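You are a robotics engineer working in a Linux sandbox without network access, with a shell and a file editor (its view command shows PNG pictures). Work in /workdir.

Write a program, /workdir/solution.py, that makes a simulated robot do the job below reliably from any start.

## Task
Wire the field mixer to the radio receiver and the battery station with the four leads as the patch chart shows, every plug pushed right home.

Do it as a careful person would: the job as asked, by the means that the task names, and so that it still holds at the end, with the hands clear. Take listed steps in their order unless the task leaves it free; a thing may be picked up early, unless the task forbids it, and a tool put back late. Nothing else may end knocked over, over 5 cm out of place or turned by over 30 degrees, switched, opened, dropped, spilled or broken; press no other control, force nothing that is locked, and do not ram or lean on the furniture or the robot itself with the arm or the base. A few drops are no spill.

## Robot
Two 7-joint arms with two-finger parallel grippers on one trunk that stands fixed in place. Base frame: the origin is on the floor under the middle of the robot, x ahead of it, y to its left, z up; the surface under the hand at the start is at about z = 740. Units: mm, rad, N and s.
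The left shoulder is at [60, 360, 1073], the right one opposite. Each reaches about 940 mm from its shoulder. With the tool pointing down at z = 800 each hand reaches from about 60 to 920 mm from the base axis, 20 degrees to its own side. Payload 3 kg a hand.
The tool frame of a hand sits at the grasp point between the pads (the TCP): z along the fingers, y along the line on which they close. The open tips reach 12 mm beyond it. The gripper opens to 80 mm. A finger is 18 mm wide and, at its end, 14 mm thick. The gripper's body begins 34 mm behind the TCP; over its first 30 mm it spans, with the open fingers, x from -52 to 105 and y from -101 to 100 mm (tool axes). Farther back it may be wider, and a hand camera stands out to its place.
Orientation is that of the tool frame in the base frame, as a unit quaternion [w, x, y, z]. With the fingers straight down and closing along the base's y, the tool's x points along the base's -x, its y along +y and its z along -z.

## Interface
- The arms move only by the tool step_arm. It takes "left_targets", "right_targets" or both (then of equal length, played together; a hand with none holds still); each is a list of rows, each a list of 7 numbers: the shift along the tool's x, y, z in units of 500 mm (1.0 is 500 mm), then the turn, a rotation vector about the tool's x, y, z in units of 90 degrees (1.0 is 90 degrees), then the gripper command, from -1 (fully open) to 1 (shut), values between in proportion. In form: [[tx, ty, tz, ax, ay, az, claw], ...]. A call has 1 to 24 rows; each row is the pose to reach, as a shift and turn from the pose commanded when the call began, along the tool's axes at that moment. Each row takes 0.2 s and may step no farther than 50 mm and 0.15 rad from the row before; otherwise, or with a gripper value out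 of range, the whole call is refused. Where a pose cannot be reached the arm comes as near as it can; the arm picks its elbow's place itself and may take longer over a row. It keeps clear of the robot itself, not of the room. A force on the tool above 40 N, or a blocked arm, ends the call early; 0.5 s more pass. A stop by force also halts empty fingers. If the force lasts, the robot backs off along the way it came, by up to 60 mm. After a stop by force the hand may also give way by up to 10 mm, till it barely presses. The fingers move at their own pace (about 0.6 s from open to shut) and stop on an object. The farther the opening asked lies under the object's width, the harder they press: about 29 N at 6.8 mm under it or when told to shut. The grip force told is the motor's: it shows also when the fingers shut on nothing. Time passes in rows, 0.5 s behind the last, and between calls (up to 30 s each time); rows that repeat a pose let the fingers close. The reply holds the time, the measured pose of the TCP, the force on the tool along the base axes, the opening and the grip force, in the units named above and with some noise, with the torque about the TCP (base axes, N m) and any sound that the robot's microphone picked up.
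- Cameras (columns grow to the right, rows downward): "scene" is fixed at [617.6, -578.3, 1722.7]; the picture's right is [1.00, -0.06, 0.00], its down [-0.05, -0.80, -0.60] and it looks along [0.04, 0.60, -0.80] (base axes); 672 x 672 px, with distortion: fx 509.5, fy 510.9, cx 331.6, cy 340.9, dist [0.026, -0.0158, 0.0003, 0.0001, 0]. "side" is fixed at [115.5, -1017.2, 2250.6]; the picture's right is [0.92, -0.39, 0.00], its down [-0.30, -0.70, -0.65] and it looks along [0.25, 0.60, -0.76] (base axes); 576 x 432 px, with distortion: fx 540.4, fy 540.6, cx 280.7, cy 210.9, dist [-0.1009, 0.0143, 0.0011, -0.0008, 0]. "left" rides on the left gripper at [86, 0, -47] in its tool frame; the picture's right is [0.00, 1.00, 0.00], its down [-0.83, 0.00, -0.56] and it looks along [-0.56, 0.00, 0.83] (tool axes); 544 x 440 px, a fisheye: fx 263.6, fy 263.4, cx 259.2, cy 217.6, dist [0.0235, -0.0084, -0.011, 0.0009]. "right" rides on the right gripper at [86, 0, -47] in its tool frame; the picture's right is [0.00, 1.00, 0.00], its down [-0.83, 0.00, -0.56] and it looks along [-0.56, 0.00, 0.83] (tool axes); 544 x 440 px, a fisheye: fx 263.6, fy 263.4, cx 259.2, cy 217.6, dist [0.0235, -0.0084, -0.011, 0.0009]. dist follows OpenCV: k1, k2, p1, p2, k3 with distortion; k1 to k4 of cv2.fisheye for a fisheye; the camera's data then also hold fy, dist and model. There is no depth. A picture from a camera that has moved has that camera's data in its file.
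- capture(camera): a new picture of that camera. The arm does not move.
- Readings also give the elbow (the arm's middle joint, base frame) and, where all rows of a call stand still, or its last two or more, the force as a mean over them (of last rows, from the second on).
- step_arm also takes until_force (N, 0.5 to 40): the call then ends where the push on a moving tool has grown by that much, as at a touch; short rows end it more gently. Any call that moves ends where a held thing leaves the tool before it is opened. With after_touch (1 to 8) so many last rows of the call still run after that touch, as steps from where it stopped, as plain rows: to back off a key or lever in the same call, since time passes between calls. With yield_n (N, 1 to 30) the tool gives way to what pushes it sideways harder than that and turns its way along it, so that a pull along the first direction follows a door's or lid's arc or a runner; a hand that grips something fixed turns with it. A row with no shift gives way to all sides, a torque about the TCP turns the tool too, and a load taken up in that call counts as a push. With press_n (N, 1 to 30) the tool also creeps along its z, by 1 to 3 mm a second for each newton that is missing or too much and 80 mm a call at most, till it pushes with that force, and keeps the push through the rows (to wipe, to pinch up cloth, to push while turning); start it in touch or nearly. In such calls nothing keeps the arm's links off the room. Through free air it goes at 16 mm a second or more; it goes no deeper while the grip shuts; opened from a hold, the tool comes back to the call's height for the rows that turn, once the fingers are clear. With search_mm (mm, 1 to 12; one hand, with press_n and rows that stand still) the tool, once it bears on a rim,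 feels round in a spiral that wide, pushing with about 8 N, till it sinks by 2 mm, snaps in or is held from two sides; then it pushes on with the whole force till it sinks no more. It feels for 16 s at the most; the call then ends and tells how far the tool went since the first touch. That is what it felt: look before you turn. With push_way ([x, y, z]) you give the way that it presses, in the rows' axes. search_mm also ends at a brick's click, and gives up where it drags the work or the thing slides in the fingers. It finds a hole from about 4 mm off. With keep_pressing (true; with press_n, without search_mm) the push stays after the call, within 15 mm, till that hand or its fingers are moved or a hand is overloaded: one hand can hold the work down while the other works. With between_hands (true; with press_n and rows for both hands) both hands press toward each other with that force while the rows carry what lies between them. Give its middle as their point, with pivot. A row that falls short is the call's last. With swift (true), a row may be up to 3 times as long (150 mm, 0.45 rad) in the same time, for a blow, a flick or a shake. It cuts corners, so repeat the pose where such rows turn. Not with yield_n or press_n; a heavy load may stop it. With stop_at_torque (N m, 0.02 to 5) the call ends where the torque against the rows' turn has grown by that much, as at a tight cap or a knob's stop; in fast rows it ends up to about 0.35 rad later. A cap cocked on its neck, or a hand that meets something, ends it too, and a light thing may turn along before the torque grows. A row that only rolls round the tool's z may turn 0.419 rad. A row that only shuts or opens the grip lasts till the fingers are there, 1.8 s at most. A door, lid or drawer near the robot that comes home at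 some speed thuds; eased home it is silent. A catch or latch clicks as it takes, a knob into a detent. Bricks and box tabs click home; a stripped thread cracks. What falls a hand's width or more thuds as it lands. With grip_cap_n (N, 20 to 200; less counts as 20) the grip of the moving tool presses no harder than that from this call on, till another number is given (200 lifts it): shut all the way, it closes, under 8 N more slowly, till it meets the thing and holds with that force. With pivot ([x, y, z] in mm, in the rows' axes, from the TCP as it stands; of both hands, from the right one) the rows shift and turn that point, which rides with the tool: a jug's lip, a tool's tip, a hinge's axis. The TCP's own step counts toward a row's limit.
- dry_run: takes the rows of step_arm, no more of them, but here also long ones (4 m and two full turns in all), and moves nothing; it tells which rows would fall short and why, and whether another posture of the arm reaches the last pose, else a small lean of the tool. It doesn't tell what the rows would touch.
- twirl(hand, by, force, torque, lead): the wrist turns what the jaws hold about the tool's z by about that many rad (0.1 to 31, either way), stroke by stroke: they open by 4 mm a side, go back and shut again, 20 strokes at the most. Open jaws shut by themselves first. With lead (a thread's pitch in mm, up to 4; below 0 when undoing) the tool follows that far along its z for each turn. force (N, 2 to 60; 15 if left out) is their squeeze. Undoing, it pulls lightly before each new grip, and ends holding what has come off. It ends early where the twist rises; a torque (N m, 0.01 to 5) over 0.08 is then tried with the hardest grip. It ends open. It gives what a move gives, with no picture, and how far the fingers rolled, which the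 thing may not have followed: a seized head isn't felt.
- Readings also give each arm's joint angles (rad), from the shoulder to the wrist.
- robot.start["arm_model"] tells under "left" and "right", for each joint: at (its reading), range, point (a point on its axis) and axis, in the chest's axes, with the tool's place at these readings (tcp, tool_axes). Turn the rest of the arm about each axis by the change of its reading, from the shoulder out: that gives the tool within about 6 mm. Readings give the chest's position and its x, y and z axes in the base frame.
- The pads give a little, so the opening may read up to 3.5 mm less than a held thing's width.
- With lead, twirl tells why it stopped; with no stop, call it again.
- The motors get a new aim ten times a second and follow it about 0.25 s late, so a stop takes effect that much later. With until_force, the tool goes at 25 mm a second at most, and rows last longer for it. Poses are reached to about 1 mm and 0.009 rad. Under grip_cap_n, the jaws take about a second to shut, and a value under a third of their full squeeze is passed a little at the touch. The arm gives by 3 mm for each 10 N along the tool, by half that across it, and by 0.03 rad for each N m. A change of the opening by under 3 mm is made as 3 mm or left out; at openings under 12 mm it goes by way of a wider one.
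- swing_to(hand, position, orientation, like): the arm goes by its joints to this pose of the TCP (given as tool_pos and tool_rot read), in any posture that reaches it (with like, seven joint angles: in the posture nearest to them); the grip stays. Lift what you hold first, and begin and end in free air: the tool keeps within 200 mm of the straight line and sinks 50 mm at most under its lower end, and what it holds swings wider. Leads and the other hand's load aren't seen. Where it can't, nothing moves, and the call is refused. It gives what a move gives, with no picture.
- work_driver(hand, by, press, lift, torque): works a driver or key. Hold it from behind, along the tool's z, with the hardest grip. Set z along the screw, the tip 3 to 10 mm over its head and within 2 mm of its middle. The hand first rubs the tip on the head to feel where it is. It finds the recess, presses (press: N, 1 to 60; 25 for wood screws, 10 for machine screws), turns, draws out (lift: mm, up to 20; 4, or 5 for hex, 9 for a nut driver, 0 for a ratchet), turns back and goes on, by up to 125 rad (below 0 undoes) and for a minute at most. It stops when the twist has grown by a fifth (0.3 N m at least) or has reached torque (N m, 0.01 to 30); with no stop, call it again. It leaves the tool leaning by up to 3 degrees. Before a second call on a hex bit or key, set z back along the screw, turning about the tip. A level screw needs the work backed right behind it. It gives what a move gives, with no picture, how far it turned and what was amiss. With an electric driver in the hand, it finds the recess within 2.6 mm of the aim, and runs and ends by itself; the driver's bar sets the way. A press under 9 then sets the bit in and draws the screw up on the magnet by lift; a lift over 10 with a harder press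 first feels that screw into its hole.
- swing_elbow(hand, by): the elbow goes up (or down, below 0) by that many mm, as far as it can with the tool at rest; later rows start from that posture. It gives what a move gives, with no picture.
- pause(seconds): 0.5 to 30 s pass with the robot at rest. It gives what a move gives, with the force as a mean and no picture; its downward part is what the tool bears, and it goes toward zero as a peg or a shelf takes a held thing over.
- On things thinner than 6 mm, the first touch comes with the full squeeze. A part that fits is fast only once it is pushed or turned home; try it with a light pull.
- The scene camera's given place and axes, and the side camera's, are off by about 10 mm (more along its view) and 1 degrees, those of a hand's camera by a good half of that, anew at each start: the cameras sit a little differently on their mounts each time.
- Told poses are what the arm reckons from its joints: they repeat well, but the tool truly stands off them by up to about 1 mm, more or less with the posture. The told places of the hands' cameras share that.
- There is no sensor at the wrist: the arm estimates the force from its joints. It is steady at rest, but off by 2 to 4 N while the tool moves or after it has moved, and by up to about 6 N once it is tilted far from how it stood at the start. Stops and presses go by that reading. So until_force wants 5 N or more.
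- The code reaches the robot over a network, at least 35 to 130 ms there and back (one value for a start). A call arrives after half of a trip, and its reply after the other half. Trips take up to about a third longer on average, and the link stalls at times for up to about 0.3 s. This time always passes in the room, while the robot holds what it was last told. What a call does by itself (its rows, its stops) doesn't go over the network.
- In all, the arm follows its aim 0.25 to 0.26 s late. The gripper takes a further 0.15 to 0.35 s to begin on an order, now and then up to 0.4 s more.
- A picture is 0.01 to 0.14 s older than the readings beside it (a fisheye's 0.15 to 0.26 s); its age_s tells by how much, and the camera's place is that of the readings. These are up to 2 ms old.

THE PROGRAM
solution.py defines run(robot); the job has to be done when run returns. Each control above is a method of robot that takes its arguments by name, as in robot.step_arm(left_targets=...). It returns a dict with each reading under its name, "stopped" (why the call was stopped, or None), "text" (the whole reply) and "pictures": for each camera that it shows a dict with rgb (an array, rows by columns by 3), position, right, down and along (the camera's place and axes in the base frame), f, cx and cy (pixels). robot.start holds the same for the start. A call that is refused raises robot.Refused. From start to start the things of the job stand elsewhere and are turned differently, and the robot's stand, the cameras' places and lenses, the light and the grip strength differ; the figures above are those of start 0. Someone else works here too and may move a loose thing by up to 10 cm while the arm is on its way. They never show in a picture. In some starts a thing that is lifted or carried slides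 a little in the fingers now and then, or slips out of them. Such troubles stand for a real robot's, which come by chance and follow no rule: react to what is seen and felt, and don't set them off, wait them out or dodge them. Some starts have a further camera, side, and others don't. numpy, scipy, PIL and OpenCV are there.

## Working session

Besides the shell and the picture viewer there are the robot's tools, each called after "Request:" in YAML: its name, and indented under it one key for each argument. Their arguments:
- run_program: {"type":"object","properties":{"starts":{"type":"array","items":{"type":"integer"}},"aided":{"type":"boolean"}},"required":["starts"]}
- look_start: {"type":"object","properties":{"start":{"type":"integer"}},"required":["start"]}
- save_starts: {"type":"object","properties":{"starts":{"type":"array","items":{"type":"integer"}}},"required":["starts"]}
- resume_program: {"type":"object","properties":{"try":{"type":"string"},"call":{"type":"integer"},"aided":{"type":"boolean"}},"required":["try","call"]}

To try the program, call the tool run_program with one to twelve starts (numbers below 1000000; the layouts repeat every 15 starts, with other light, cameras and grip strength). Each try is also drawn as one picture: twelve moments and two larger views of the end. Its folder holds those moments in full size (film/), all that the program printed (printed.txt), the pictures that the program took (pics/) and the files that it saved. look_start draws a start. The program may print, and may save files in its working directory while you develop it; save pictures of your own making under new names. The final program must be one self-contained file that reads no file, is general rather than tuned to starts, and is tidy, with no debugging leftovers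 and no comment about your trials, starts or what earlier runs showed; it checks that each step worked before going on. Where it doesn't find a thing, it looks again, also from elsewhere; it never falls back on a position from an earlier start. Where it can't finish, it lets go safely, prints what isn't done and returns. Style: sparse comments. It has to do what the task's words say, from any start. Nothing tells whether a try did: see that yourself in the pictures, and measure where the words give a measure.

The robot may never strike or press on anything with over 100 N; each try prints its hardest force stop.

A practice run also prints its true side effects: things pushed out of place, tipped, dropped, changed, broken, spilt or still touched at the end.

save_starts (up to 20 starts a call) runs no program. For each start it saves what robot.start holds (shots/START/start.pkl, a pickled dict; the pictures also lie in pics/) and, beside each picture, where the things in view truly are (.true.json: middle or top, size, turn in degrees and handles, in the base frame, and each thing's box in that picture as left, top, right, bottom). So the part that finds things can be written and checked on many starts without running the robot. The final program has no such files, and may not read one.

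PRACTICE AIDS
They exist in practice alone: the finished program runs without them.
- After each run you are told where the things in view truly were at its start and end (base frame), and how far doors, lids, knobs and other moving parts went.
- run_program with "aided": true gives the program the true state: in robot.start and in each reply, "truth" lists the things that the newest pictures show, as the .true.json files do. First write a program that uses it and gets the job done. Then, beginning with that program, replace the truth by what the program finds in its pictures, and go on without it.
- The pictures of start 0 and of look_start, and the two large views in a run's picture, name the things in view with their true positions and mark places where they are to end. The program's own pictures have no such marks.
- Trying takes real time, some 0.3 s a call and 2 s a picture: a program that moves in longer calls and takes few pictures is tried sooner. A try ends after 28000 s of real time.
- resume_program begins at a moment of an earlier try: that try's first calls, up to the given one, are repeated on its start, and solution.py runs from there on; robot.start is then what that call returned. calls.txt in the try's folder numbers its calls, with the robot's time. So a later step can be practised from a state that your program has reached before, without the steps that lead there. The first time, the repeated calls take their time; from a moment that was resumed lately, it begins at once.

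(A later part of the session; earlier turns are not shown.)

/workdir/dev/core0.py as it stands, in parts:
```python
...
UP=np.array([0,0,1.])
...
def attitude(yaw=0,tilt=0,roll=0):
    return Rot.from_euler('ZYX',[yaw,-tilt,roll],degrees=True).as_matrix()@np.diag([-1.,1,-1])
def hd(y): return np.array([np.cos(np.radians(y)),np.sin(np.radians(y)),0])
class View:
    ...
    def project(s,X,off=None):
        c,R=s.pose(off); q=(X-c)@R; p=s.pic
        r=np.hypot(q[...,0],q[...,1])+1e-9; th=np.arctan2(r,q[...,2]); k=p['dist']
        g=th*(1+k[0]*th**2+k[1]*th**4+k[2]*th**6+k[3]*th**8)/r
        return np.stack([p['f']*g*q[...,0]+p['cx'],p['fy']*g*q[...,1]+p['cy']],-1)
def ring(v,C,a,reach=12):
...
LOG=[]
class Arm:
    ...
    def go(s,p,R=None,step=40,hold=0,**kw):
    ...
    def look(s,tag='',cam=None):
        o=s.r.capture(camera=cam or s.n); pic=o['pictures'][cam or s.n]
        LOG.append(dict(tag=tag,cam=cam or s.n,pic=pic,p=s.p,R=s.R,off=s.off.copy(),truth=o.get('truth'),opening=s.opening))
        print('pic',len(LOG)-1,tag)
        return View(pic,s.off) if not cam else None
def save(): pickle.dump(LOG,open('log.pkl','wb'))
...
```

View /workdir/dev/b.png

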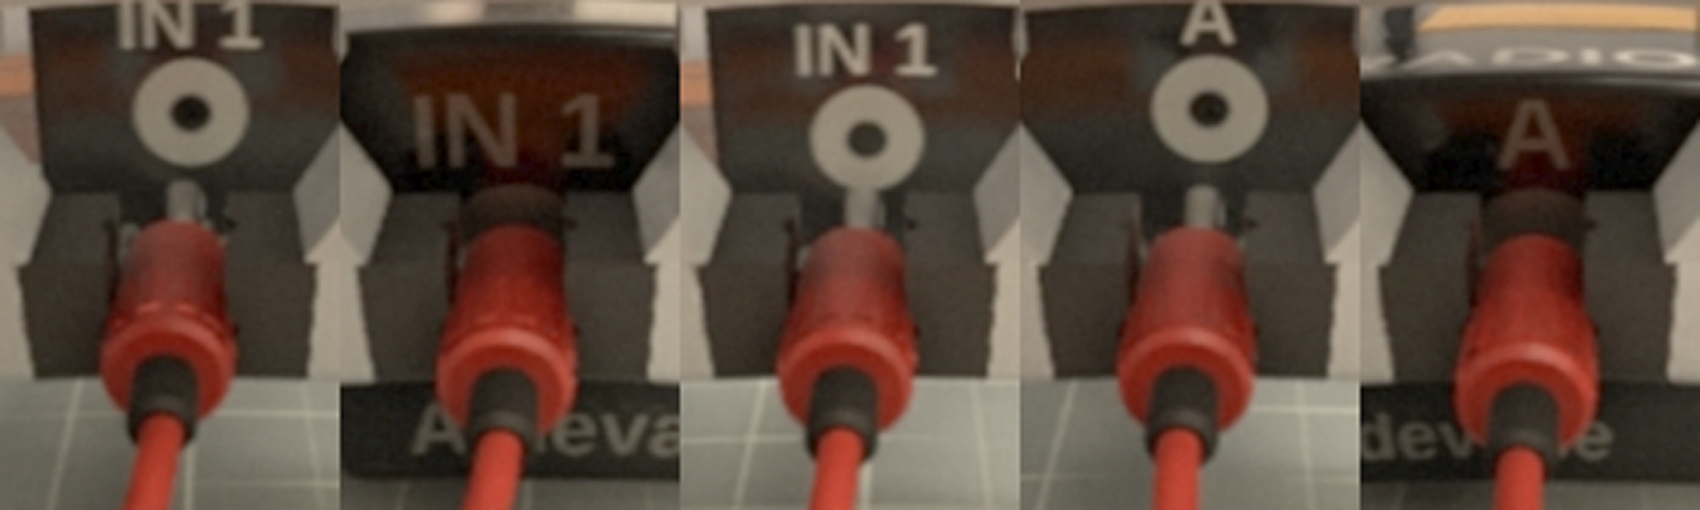

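```bash
cd /workdir; sed -i "s/^LOG=\[\]/LOG=[]\n_f=open('dbg.txt','w')\ndef print(*a,**k):\n    _f.write(' '.join(str(x) for x in a)+'\\\\n'); _f.flush()/" dev/core0.py
cat >> dev/core0.py <<'E'
def locate(L,dev,us,u,R6):
    obs=[]
    for d,z,du in((90,70,0),(75,0,0)):
        n=hd(dev[3]);a=hd(dev[3]+90)
        L.go(dev[:3]+a*(u+du)-n*d+[0,0,z],attitude(dev[3],6),step=20,hold=3); v=L.look('loc')
        for w in us:
            m=ring(v,dev[:3]+a*w,a,15)
            if m is not None: obs.append((v,w,m))
        d0=dev.copy()
        f=lambda x:np.concatenate([v.project(x[:3]+hd(x[3]+90)*w)-m for v,w,m in obs]+[(x-d0)*[.01,.01,1,.02]])
        s=least_squares(f,dev); dev=s.x
    print('# dev',dev,len(obs),np.sqrt(np.mean(s.fun**2)).round(2))
    return dev
def plugtruth(L,col='red'):
    e=LOG[-1]
    return [(np.round(np.array(t['centre'])-e['p'],1),t['tilt']) for t in e['truth'] if t['name']==col+' plug' and t['centre'][2]>770]
E
cat dev/core0.py > solution.py; cat >> solution.py <<'E'
def run(robot):
    L=Arm(robot,'left'); L.width=0
    L.off[:]=[-3.97,-3.37,-6.94,*np.radians([-0.11,0.43,-0.53])]
    pan=np.array([681.65,210.04,790.91,2.19]); n=hd(pan[3]); a=hd(pan[3]+90)
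    S=pan[:3]+a*100; R=attitude(pan[3],6)
    L.cp=S-n*60+[0,0,7.5]; L.cR=R
    dev=np.r_[pan[:3]+a*255,pan[3]]
    def rel(t,A=L): 
        print('#',t,(A.p-S)@M,'F',A.F@M,A.opening,[l[:50] for l in A.o['text'].split('\n') if not l.startswith(('t:','left','right','chest'))])
    for var in ('quick','slow','down'):
        print('# -----',var)
        dev=locate(L,dev,(39.5,-30.5),39.5,R); n=hd(dev[3]); a=hd(dev[3]+90); M=np.array([n,a,UP]).T; R=attitude(dev[3],6)
        S=dev[:3]+a*39.5
        off=np.array([0,0,6.8])-a*.3
        L.go(S+off-n*50,R,hold=2); rel('pre')
        L.go(S+off-n*37,R,step=2,until_force=5); rel('in')
        if L.o['stopped']: break
        if var=='quick':
            L.go(S+off-n*11,R,step=30,hold=3); rel('quick')
        else:
            for d in np.arange(-32,-8,2.):
                o=L.go(S+off+n*d-UP*(1.5 if var=='down' else 0),R,hold=2); rel(d)
        L.look('in'); print('#',plugtruth(L),[(t['centre'],t['yaw']) for t in LOG[-1]['truth'] if t['name']=='radio receiver'])
        for d in np.arange(-16,-36,-3):
            o=L.go(S+off+n*d,R,hold=2); rel(d)
        L.go(S+off-n*75,R,step=5,hold=2); rel('out')
        if abs(L.F@n)>5: break
    dev=locate(L,dev,(39.5,-30.5),39.5,R)
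    save()
E
```

```text
(no output)
```

Request:
resume_program:
  try: "runs/003_start0"
  call: 42
  aided: true

```text
start 0: the program ran to its end; ended at 141 s after 74 calls; force stops 0; side effects: wr red lead a is still touched; picture: runs/009_start0/film.png
truly, at the start (base frame, mm): red lead middle [612.0, 847.0, 743.0]; red plug middle [650.0, 720.0, 747.0], turned 24.0 degrees; red plug middle [688.0, 738.0, 747.0], turned 24.0 degrees; blue lead middle [483.0, 786.0, 743.0]; blue plug middle [537.0, 665.0, 747.0], turned 32.0 degrees; blue plug middle [572.0, 688.0, 747.0], turned 32.0 degrees; yellow lead middle [851.0, -386.0, 743.0]; yellow plug middle [849.0, -261.0, 746.0], turned 173.0 degrees; yellow plug middle [891.0, -267.0, 746.0], turned 173.0 degrees; white lead middle [644.0, -414.0, 743.0]; white plug middle [671.0, -294.0, 746.0], turned 158.0 degrees; white plug middle [709.0, -310.0, 746.0], turned 158.0 degrees; radio receiver middle [722.0, 466.0, 826.0], turned -88.0 degrees; battery station middle [741.0, -38.0, 797.0], turned -88.0 degrees; work board middle [647.0, 208.0, 745.0], turned -88.0 degrees; field mixer middle [732.0, 211.0, 793.0], turned -88.0 degrees
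truly, at the end (base frame, mm): red lead middle [475.0, 557.0, 756.0]; red plug middle [610.0, 503.0, 784.0], turned 60.0 degrees; red plug middle [563.0, 688.0, 748.0], turned 98.0 degrees; blue lead middle [486.0, 759.0, 743.0]; blue plug middle [531.0, 648.0, 747.0], turned 35.0 degrees; blue plug middle [555.0, 637.0, 747.0], turned 27.0 degrees; yellow lead middle [851.0, -386.0, 743.0]; yellow plug middle [849.0, -261.0, 746.0], turned 173.0 degrees; yellow plug middle [891.0, -267.0, 746.0], turned 173.0 degrees; white lead middle [644.0, -414.0, 743.0]; white plug middle [671.0, -294.0, 746.0], turned 158.0 degrees; white plug middle [709.0, -310.0, 746.0], turned 158.0 degrees; radio receiver middle [732.0, 466.0, 826.0], turned -89.0 degrees; work board middle [647.0, 208.0, 745.0], turned -88.0 degrees; field mixer middle [732.0, 211.0, 793.0], turned -88.0 degrees
```

```bash
cd /workdir; grep "^#" runs/009_start0/dbg.txt | cut -c1-140 | sed -E 's/ +/ /g'
```

```text
# ----- quick
# dev [670.95 465.18 790.95 2.88] 2 0.03
# pre [-50.63 -0.08 6.65] F [-0.28 0.41 -2.1 ] 12.8 []
# in [-37.53 -0.24 6.55] F [-1.18 0.36 -0.2 ] 12.8 []
# quick [-17.43 1.25 5.35] F [-13.91 2.2 2.1 ] 12.8 []
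# [(array([ 8.5, 0. , -5.3]), 91)] [([727.0, 466.0, 826.0], -89.0)]
# -16 [-17.43 1.15 5.35] F [-1.83 1.39 -2.4 ] 12.8 []
# -19 [-18.66 0.61 5.45] F [ 4.03 2.5 -4.3 ] 12.8 []
# -22 [-21.89 0.17 5.45] F [ 5.25 0.84 -6. ] 12.8 []
# -25 [-26. 0.08 5.55] F [ 0.32 0.48 -3.6 ] 12.8 []
# -28 [-29.1 0.03 6.15] F [-1.1 0.06 -3.3 ] 12.8 []
# -31 [-31.89 0.27 6.15] F [ 0.63 -1.43 -2.4 ] 12.8 []
# -34 [-35.13 -0.46 6.05] F [ 0.68 -2.44 -1.5 ] 12.8 []
# out [-75.97 -0.21 6.15] F [-0.05 -0.9 -1.9 ] 12.8 []
# ----- slow
# dev [674.65 465.91 791.06 2.57] 2 0.07
# pre [-51.44 -0.27 6.54] F [ 0.38 -0.42 -3.5 ] 12.8 []
# in [-37.84 -0.38 6.34] F [-0.27 -1.49 -2.3 ] 12.8 []
# -32.0 [-33.13 -0.29 6.04] F [-1.44 -0.84 -3.4 ] 12.8 []
# -30.0 [-30.92 -0.09 6.24] F [ 0.76 -0.84 -4.4 ] 12.8 []
# -28.0 [-29.43 -0.45 6.04] F [-2.64 -0.88 -3.2 ] 12.8 []
# -26.0 [-28.64 -0.59 6.14] F [-3.75 -0.93 -3.4 ] 12.8 []
# -24.0 [-25.53 -0.53 5.84] F [-2.89 0.23 -4.7 ] 12.8 []
# -22.0 [-23.64 -0.71 5.94] F [-3.59 0.26 -5.1 ] 12.8 []
# -20.0 [-22.62 -0.36 5.94] F [-6.73 -0.6 -4.9 ] 12.8 []
# -18.0 [-21. 0.07 6.04] F [-9.02 -0.2 -3.1 ] 12.8 []
# -16.0 [-20.58 0.55 6.24] F [-11.54 -0.58 -1.2 ] 12.8 []
# -14.0 [-18.94 1.28 5.94] F [-13.09 0.59 -0.1 ] 12.8 []
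# -12.0 [-17.33 1.41 5.74] F [-14.03 1.93 -0.2 ] 12.8 []
# -10.0 [-14.92 1.6 5.54] F [-13.75 1.52 -1.3 ] 12.8 []
# [(array([ 8.1, -0.3, -5.6]), 90)] [([731.0, 466.0, 826.0], -91.0)]
# -16 [-15.86 0.84 5.84] F [ 3.31 2.35 -6.4 ] 12.8 []
# -19 [-18.29 0.25 6.04] F [ 4.75 0.99 -6.5 ] 12.8 []
# -22 [-20.8 -0.04 5.94] F [ 4.69 -0.41 -5.5 ] 12.8 []
# -25 [-25.83 -0.52 6.24] F [ 0.97 -0.74 -2.6 ] 12.8 []
# -28 [-28.42 -0.2 6.34] F [ 2. -0.09 -1.8 ] 12.8 []
# -31 [-31.82 -0.25 6.24] F [ 1.84 -1.38 -2.1 ] 12.8 []
# -34 [-34.21 0.06 6.14] F [ 1.14 -1.35 -2.3 ] 12.8 []
# out [-75.86 -0.17 6.24] F [ 2.27 -0.8 -1.7 ] 12.8 []
# ----- down
# dev [678.14 465.77 791.08 1.85] 2 0.02
# pre [-51.49 0.02 6.22] F [-0.56 -1.78 -3.9 ] 12.8 []
# in [-38.08 -0.02 6.02] F [-0.49 0.32 -1.2 ] 12.8 []
# -32.0 [-32.88 -0.18 5.62] F [-1.25 -1.46 -1.3 ] 12.8 []
# -30.0 [-31.09 -0.34 5.42] F [-1.44 -1.15 0.1 ] 12.8 []
# -28.0 [-29.89 -0.38 5.32] F [-4.79 0.26 2.1 ] 12.8 []
# -26.0 [-28.39 -0.33 5.52] F [-6.73 -0.68 1.5 ] 12.8 []
# -24.0 [-25.69 -0.42 5.52] F [-4. 0.13 -0.7 ] 12.8 []
# -22.0 [-22.79 -0.51 5.42] F [-2.11 -0.33 -2.2 ] 12.8 []
# -20.0 [-22.59 -0.52 5.42] F [-7.03 -0.67 -0.5 ] 12.8 []
# -18.0 [-21.58 -0.25 5.92] F [-10.01 -0.08 0.3 ] 12.8 []
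# -16.0 [-20.68 -0.38 5.62] F [-12.47 -2. 1.9 ] 12.8 []
# -14.0 [-20.08 -0.3 5.32] F [-15.59 0.6 3.4 ] 12.8 []
# -12.0 [-17.34 0.81 5.32] F [-15.53 -0.8 1.8 ] 12.8 []
# -10.0 [-15.83 1.17 5.12] F [-14.55 1.77 3.2 ] 12.8 []
# [(array([ 8. , 0.1, -5.2]), 91)] [([732.0, 466.0, 826.0], -90.0)]
# -16 [-16.26 0.28 5.42] F [ 1.82 0.44 -4.2 ] 12.8 []
# -19 [-19.16 0.27 5.42] F [ 3.45 1.39 -3.5 ] 12.8 []
# -22 [-22.48 -0.12 5.62] F [ 4.62 0.65 -4.4 ] 12.8 []
# -25 [-26.57 0.01 5.52] F [ 1.29 -0.34 -3.9 ] 12.8 []
# -28 [-28.48 -0.03 5.72] F [ 1.38 -3.85 -4. ] 12.8 []
# -31 [-31.98 -0.11 6.32] F [ 2.02 -2.37 -3.5 ] 12.8 []
# -34 [-34.78 -0.02 6.12] F [ 0.85 -1.53 -3.5 ] 12.8 []
# out [-75.71 -0.4 6.62] F [ 0.38 -0.61 -1.6 ] 12.8 []
# dev [680.29 466.1 791.05 1.42] 2 0.02
```

```bash
cd /workdir; cat > dev/top.py <<'E'
import pickle,numpy as np,cv2
def proj(p,X):
    R=np.array([p['right'],p['down'],p['along']]); q=(X-p['position'])@R.T
    x=q[...,0]/q[...,2];y=q[...,1]/q[...,2];r=x*x+y*y;k=p['dist'];r=np.minimum(r,2);g=1+k[0]*r+k[1]*r*r
    return np.stack([p['f']*x*g+p['cx'],p['fy']*y*g+p['cy']],-1).astype(np.float32)
ims=[]
for s in range(15):
    d=pickle.load(open(f'shots/{s}/start.pkl','rb'))
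    Y,X=np.meshgrid(np.arange(1050,-650,-2.6),np.arange(1100,200,-2.6))
    P=np.stack([X,Y,0*X+742],-1)
    p=d['pictures']['scene']; im=cv2.remap(p['rgb'][:,:,::-1],proj(p,P),None,cv2.INTER_LINEAR)
    p=d['pictures']['side']; im2=cv2.remap(p['rgb'][:,:,::-1],proj(p,P),None,cv2.INTER_LINEAR)
    m=im.max(2)==0; im[m]=im2[m]
    for x in (300,400): cv2.line(im,(0,int((1100-x)/2.6)),(700,int((1100-x)/2.6)),(0,255,0),1)
    for y in (900,-500): cv2.line(im,(int((1050-y)/2.6),0),(int((1050-y)/2.6),400),(0,255,0),1)
    cv2.circle(im,(int((1050+360)/2.6),int((1100-60)/2.6)),int(795/2.6),(255,255,0),1)
    cv2.circle(im,(int((1050-360)/2.6),int((1100-60)/2.6)),int(795/2.6),(255,255,0),1)
    cv2.putText(im,str(s),(10,30),0,1,(0,255,255),2); ims.append(im)
cv2.imwrite('dev/a.png',np.vstack([np.hstack(ims[k:k+3]) for k in range(0,15,3)]))
E
python3 dev/top.py
```

```text
(no output)
```

View /workdir/dev/a.png

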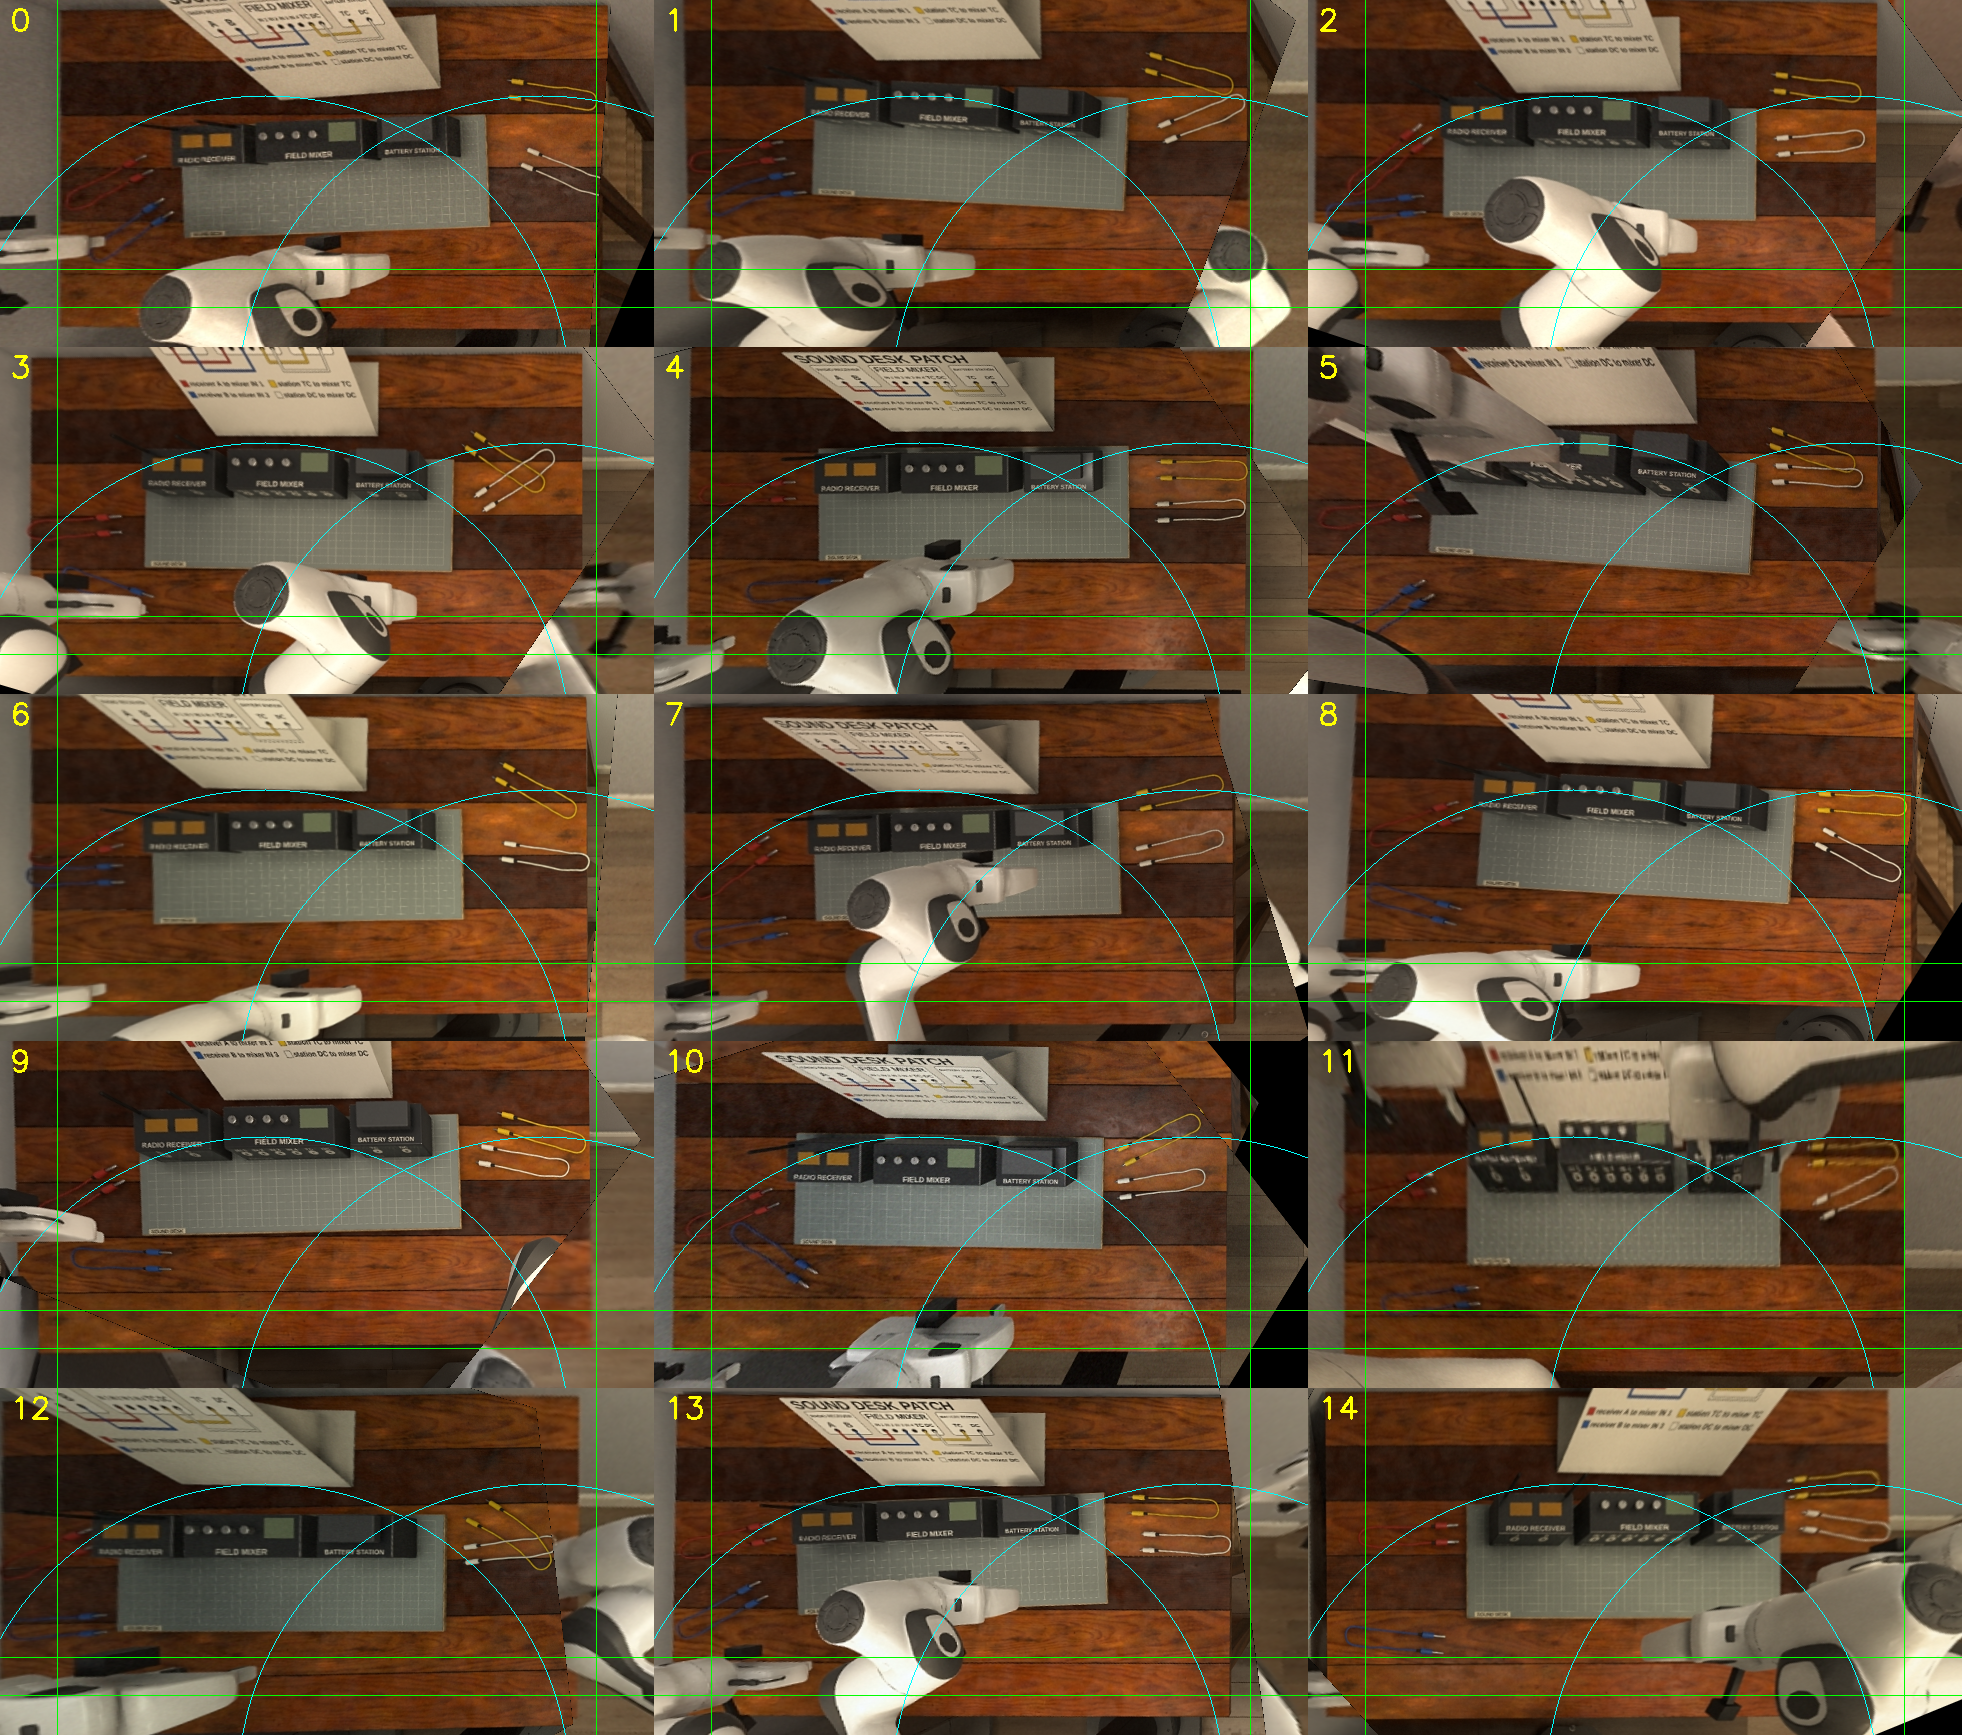

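```bash
cd /workdir; ls; ls dev runs; cat dev/core0.py
```

```text
dev
pics
runs
shots
solution.py
start0
dev:
a.png
b.png
base.py
core0.py
geo1.py
geo2.py
m_left0.png
m_left1.png
m_right0.png
m_right1.png
m_scene0.png
m_scene1.png
mont.py
top.py
view.py
z.py

runs:
002_start0
003_start0
004_start0
005_start0
006_start0
007_start0
008_start0
009_start0
import numpy as np, cv2, pickle, time
from scipy.ndimage import map_coordinates
from scipy.optimize import least_squares
from scipy.spatial.transform import Rotation as Rot
np.set_printoptions(precision=2,suppress=True,linewidth=200)
UP=np.array([0,0,1.])
US=np.array([294.5,224.5,100,60,20,-20,-60,-100,-214.5,-284.5])
def attitude(yaw=0,tilt=0,roll=0):
    return Rot.from_euler('ZYX',[yaw,-tilt,roll],degrees=True).as_matrix()@np.diag([-1.,1,-1])
def hd(y): return np.array([np.cos(np.radians(y)),np.sin(np.radians(y)),0])
class View:
    def __init__(s,pic,off):
        s.pic=pic; s.off=off; s.rgb=pic['rgb']
        u,_,v=np.linalg.svd(np.array([pic['right'],pic['down'],pic['along']]).T); s.R0=u@v
        s.gray=pic['rgb'].astype(np.float32).mean(2)
    def pose(s,off=None):
        d=s.off if off is None else off
        return s.pic['position']+s.R0@d[:3], s.R0@Rot.from_rotvec(d[3:]).as_matrix()
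    def project(s,X,off=None):
        c,R=s.pose(off); q=(X-c)@R; p=s.pic
        r=np.hypot(q[...,0],q[...,1])+1e-9; th=np.arctan2(r,q[...,2]); k=p['dist']
        g=th*(1+k[0]*th**2+k[1]*th**4+k[2]*th**6+k[3]*th**8)/r
        return np.stack([p['f']*g*q[...,0]+p['cx'],p['fy']*g*q[...,1]+p['cy']],-1)
def ring(v,C,a,reach=12):
    s=.35; n=int(reach/s)+38; g=np.arange(-n,n+1)*s
    U,V=np.meshgrid(g,g)
    P=cv2.remap(v.gray,v.project(C+U[...,None]*a+V[...,None]*UP).astype(np.float32),None,cv2.INTER_CUBIC)
    t=np.arange(-38,39)*s; r=np.hypot(*np.meshgrid(t,t))
    T=cv2.GaussianBlur(((r<10.6)&(r>3)).astype(np.float32),(0,0),2)
    _,sc,_,(i,j)=cv2.minMaxLoc(cv2.matchTemplate(P,T,cv2.TM_CCOEFF_NORMED))
    if sc<.85: return None
    c=np.array([g[i+38],g[j+38]])
    an=np.linspace(0,2*np.pi,48,endpoint=False); D=np.stack([np.cos(an),np.sin(an)],1); rr=np.arange(7.5,13.01,.1)
    P=cv2.GaussianBlur(P,(0,0),1)
    for it in range(2):
        Q=c+D[:,None]*rr[None,:,None]
        pr=map_coordinates(P,[Q[...,1]/s+n,Q[...,0]/s+n],order=1)
        gr=np.maximum(-np.diff(pr,axis=1),0); gr=np.maximum(gr-.4*gr.max(1,keepdims=True),0)
        e=(gr*(rr[1:]-.05)).sum(1)/(gr.sum(1)+1e-9)
        f=least_squares(lambda x:D@x[:2]+x[2]-e,[0,0,10.5],loss='cauchy',f_scale=.15); c=c+f.x[:2]
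    if np.sqrt(np.mean(f.fun**2))>.25: return None
    return v.project(C+c[0]*a+c[1]*UP)
LOG=[]
_f=open('dbg.txt','w')
def print(*a,**k):
    _f.write(' '.join(str(x) for x in a)+'\n'); _f.flush()
class Arm:
    def __init__(s,robot,name):
        s.r=robot; s.n=name; s.off=np.zeros(6); s.width=80; s.read(robot.start); s.cp,s.cR=s.p,s.R
    def read(s,o):
        n=s.n; s.o=o; q=o[n+'_tool_rot']
        s.p=np.array(o[n+'_tool_pos'],float); s.R=Rot.from_quat([*q[1:],q[0]]).as_matrix()
        s.F=np.array(o[n+'_ft_force']); s.opening=o[n+'_opening']
    def show(s,tag):
        o=s.o;n=s.n
        extra=[l for l in o['text'].split('\n') if not l.startswith(('t:','left','right','chest'))]
        print(tag,'t',o['t'],s.p,'err',s.p-s.cp,Rot.from_matrix(s.R@np.diag([-1.,1,-1])).as_euler('ZYX',degrees=True),'F',s.F,'T',o[n+'_torque'],'op',s.opening,o[n+'_gripper_force'],extra,flush=True)
    def rows(s,poses,**kw):
        rows=[[*(s.cR.T@(p-s.cp)/500),*(Rot.from_matrix(s.cR.T@R).as_rotvec()/(np.pi/2)),1-s.width/40] for p,R in poses]
        o=s.r.step_arm(**{s.n+'_targets':[[float(x) for x in r] for r in rows]},**kw); s.read(o)
        s.cp,s.cR=poses[-1]
        s.show('rows%d'%len(rows))
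        if o['stopped'] or 'press_n' in kw or np.linalg.norm(s.p-s.cp)>12: s.cp,s.cR=s.p,s.R
        return o
    def go(s,p,R=None,step=40,hold=0,**kw):
        R=s.cR if R is None else R; p=np.array(p,float)
        w=Rot.from_matrix(s.cR.T@R).as_rotvec()
        n=int(max(1,np.ceil(np.linalg.norm(p-s.cp)/step),np.ceil(np.linalg.norm(w)/.13)))
        P=[(s.cp+(p-s.cp)*k/n,s.cR@Rot.from_rotvec(w*k/n).as_matrix()) for k in range(1,n+1)]+[(p,R)]*hold
        for k in range(0,len(P),24):
            o=s.rows(P[k:k+24],**kw)
            if o['stopped']: break
        return o
    def grip(s,w,**kw):
        s.width=w; return s.rows([(s.cp,s.cR)],**kw)
    def pause(s,t=.5):
        s.read(s.r.pause(seconds=t)); s.show('pause')
    def look(s,tag='',cam=None):
        o=s.r.capture(camera=cam or s.n); pic=o['pictures'][cam or s.n]
        LOG.append(dict(tag=tag,cam=cam or s.n,pic=pic,p=s.p,R=s.R,off=s.off.copy(),truth=o.get('truth'),opening=s.opening))
        print('pic',len(LOG)-1,tag)
        return View(pic,s.off) if not cam else None
def save(): pickle.dump(LOG,open('log.pkl','wb'))
def calibrate(arm,pan,u0):
    obs=[]
    for du,d,z,yaw,tilt,roll in [(0,130,900,0,0,0),(60,110,850,-35,0,0),(-60,110,850,35,0,0),(0,90,850,0,28,0),(0,100,860,0,10,22),(0,100,860,0,10,-22),(0,70,840,0,-5,0),(40,60,810,0,8,0)]:
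        a=hd(pan[3]+90);n=hd(pan[3]);p=pan[:3]+a*(u0+du)-n*d;p[2]=z
        arm.go(p,attitude(pan[3]+yaw,tilt,roll),hold=3); v=arm.look('cal')
        for k,u in enumerate(US):
            m=ring(v,pan[:3]+a*u,a)
            if m is not None: obs.append((v,k,m))
    def f(x):
        a=hd(x[9]+90)
        return np.concatenate([v.project(x[6:9]+a*US[k],x[:6])-m for v,k,m in obs]+[x[:3]/6*.3,x[3:6]/.012*.3])
    s=least_squares(f,np.r_[np.zeros(6),pan],x_scale='jac')
    arm.off[:]=s.x[:6]; print('cal',len(obs),s.x[:3],np.degrees(s.x[3:6]),s.x[6:],np.sqrt(np.mean(s.fun**2)))
    return s.x[6:]
def onplane(v,m,C,a):
    f=least_squares(lambda x:v.project(C+x[0]*a+x[1]*UP)-m,[0,0]); return C+f.x[0]*a+f.x[1]*UP
def locate(L,dev,us,u,R6):
    obs=[]
    for d,z,du in((90,70,0),(75,0,0)):
        n=hd(dev[3]);a=hd(dev[3]+90)
        L.go(dev[:3]+a*(u+du)-n*d+[0,0,z],attitude(dev[3],6),step=20,hold=3); v=L.look('loc')
        for w in us:
            m=ring(v,dev[:3]+a*w,a,15)
            if m is not None: obs.append((v,w,m))
        d0=dev.copy()
        f=lambda x:np.concatenate([v.project(x[:3]+hd(x[3]+90)*w)-m for v,w,m in obs]+[(x-d0)*[.01,.01,1,.02]])
        s=least_squares(f,dev); dev=s.x
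    print('# dev',dev,len(obs),np.sqrt(np.mean(s.fun**2)).round(2))
    return dev
def plugtruth(L,col='red'):
    e=LOG[-1]
    return [(np.round(np.array(t['centre'])-e['p'],1),t['tilt']) for t in e['truth'] if t['name']==col+' plug' and t['centre'][2]>770]
```

```bash
cd /workdir; cat dev/view.py; echo ------; cat dev/top.py; echo -----; tail -80 solution.py
```

```text
import pickle,sys,cv2,numpy as np
# view.py log.pkl scale cols idx...
L=pickle.load(open(sys.argv[1],'rb')); sc=float(sys.argv[2]); cols=int(sys.argv[3])
ims=[]
for i in sys.argv[4:]:
    e=L[int(i)]; im=e['pic']['rgb'][:,:,::-1]
    if e['cam'] in('left','right'): im=im[::-1,::-1]
    im=cv2.resize(im,(int(544*sc),int(440*sc)),interpolation=cv2.INTER_CUBIC).copy()
    cv2.putText(im,f"{i} {e['tag']}",(5,22),0,.7,(0,255,0),2); ims.append(im)
while len(ims)%cols: ims.append(ims[0]*0)
cv2.imwrite('dev/a.png',np.vstack([np.hstack(ims[k:k+cols]) for k in range(0,len(ims),cols)]))
------
import pickle,numpy as np,cv2
def proj(p,X):
    R=np.array([p['right'],p['down'],p['along']]); q=(X-p['position'])@R.T
    x=q[...,0]/q[...,2];y=q[...,1]/q[...,2];r=x*x+y*y;k=p['dist'];r=np.minimum(r,2);g=1+k[0]*r+k[1]*r*r
    return np.stack([p['f']*x*g+p['cx'],p['fy']*y*g+p['cy']],-1).astype(np.float32)
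ims=[]
for s in range(15):
    d=pickle.load(open(f'shots/{s}/start.pkl','rb'))
    Y,X=np.meshgrid(np.arange(1050,-650,-2.6),np.arange(1100,200,-2.6))
    P=np.stack([X,Y,0*X+742],-1)
    p=d['pictures']['scene']; im=cv2.remap(p['rgb'][:,:,::-1],proj(p,P),None,cv2.INTER_LINEAR)
    p=d['pictures']['side']; im2=cv2.remap(p['rgb'][:,:,::-1],proj(p,P),None,cv2.INTER_LINEAR)
    m=im.max(2)==0; im[m]=im2[m]
    for x in (300,400): cv2.line(im,(0,int((1100-x)/2.6)),(700,int((1100-x)/2.6)),(0,255,0),1)
    for y in (900,-500): cv2.line(im,(int((1050-y)/2.6),0),(int((1050-y)/2.6),400),(0,255,0),1)
    cv2.circle(im,(int((1050+360)/2.6),int((1100-60)/2.6)),int(795/2.6),(255,255,0),1)
    cv2.circle(im,(int((1050-360)/2.6),int((1100-60)/2.6)),int(795/2.6),(255,255,0),1)
    cv2.putText(im,str(s),(10,30),0,1,(0,255,255),2); ims.append(im)
cv2.imwrite('dev/a.png',np.vstack([np.hstack(ims[k:k+3]) for k in range(0,15,3)]))
-----
    def go(s,p,R=None,step=40,hold=0,**kw):
        R=s.cR if R is None else R; p=np.array(p,float)
        w=Rot.from_matrix(s.cR.T@R).as_rotvec()
        n=int(max(1,np.ceil(np.linalg.norm(p-s.cp)/step),np.ceil(np.linalg.norm(w)/.13)))
        P=[(s.cp+(p-s.cp)*k/n,s.cR@Rot.from_rotvec(w*k/n).as_matrix()) for k in range(1,n+1)]+[(p,R)]*hold
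        for k in range(0,len(P),24):
            o=s.rows(P[k:k+24],**kw)
            if o['stopped']: break
        return o
    def grip(s,w,**kw):
        s.width=w; return s.rows([(s.cp,s.cR)],**kw)
    def pause(s,t=.5):
        s.read(s.r.pause(seconds=t)); s.show('pause')
    def look(s,tag='',cam=None):
        o=s.r.capture(camera=cam or s.n); pic=o['pictures'][cam or s.n]
        LOG.append(dict(tag=tag,cam=cam or s.n,pic=pic,p=s.p,R=s.R,off=s.off.copy(),truth=o.get('truth'),opening=s.opening))
        print('pic',len(LOG)-1,tag)
        return View(pic,s.off) if not cam else None
def save(): pickle.dump(LOG,open('log.pkl','wb'))
def calibrate(arm,pan,u0):
    obs=[]
    for du,d,z,yaw,tilt,roll in [(0,130,900,0,0,0),(60,110,850,-35,0,0),(-60,110,850,35,0,0),(0,90,850,0,28,0),(0,100,860,0,10,22),(0,100,860,0,10,-22),(0,70,840,0,-5,0),(40,60,810,0,8,0)]:
        a=hd(pan[3]+90);n=hd(pan[3]);p=pan[:3]+a*(u0+du)-n*d;p[2]=z
        arm.go(p,attitude(pan[3]+yaw,tilt,roll),hold=3); v=arm.look('cal')
        for k,u in enumerate(US):
            m=ring(v,pan[:3]+a*u,a)
            if m is not None: obs.append((v,k,m))
    def f(x):
        a=hd(x[9]+90)
        return np.concatenate([v.project(x[6:9]+a*US[k],x[:6])-m for v,k,m in obs]+[x[:3]/6*.3,x[3:6]/.012*.3])
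    s=least_squares(f,np.r_[np.zeros(6),pan],x_scale='jac')
    arm.off[:]=s.x[:6]; print('cal',len(obs),s.x[:3],np.degrees(s.x[3:6]),s.x[6:],np.sqrt(np.mean(s.fun**2)))
    return s.x[6:]
def onplane(v,m,C,a):
    f=least_squares(lambda x:v.project(C+x[0]*a+x[1]*UP)-m,[0,0]); return C+f.x[0]*a+f.x[1]*UP
def locate(L,dev,us,u,R6):
    obs=[]
    for d,z,du in((90,70,0),(75,0,0)):
        n=hd(dev[3]);a=hd(dev[3]+90)
        L.go(dev[:3]+a*(u+du)-n*d+[0,0,z],attitude(dev[3],6),step=20,hold=3); v=L.look('loc')
        for w in us:
            m=ring(v,dev[:3]+a*w,a,15)
            if m is not None: obs.append((v,w,m))
        d0=dev.copy()
        f=lambda x:np.concatenate([v.project(x[:3]+hd(x[3]+90)*w)-m for v,w,m in obs]+[(x-d0)*[.01,.01,1,.02]])
        s=least_squares(f,dev); dev=s.x
    print('# dev',dev,len(obs),np.sqrt(np.mean(s.fun**2)).round(2))
    return dev
def plugtruth(L,col='red'):
    e=LOG[-1]
    return [(np.round(np.array(t['centre'])-e['p'],1),t['tilt']) for t in e['truth'] if t['name']==col+' plug' and t['centre'][2]>770]
def run(robot):
    L=Arm(robot,'left'); L.width=0
    L.off[:]=[-3.97,-3.37,-6.94,*np.radians([-0.11,0.43,-0.53])]
    pan=np.array([681.65,210.04,790.91,2.19]); n=hd(pan[3]); a=hd(pan[3]+90)
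    S=pan[:3]+a*100; R=attitude(pan[3],6)
    L.cp=S-n*60+[0,0,7.5]; L.cR=R
    dev=np.r_[pan[:3]+a*255,pan[3]]
    def rel(t,A=L): 
        print('#',t,(A.p-S)@M,'F',A.F@M,A.opening,[l[:50] for l in A.o['text'].split('\n') if not l.startswith(('t:','left','right','chest'))])
    for var in ('quick','slow','down'):
        print('# -----',var)
        dev=locate(L,dev,(39.5,-30.5),39.5,R); n=hd(dev[3]); a=hd(dev[3]+90); M=np.array([n,a,UP]).T; R=attitude(dev[3],6)
        S=dev[:3]+a*39.5
        off=np.array([0,0,6.8])-a*.3
        L.go(S+off-n*50,R,hold=2); rel('pre')
        L.go(S+off-n*37,R,step=2,until_force=5); rel('in')
        if L.o['stopped']: break
        if var=='quick':
            L.go(S+off-n*11,R,step=30,hold=3); rel('quick')
        else:
            for d in np.arange(-32,-8,2.):
                o=L.go(S+off+n*d-UP*(1.5 if var=='down' else 0),R,hold=2); rel(d)
        L.look('in'); print('#',plugtruth(L),[(t['centre'],t['yaw']) for t in LOG[-1]['truth'] if t['name']=='radio receiver'])
        for d in np.arange(-16,-36,-3):
            o=L.go(S+off+n*d,R,hold=2); rel(d)
        L.go(S+off-n*75,R,step=5,hold=2); rel('out')
        if abs(L.F@n)>5: break
    dev=locate(L,dev,(39.5,-30.5),39.5,R)
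    save()
```

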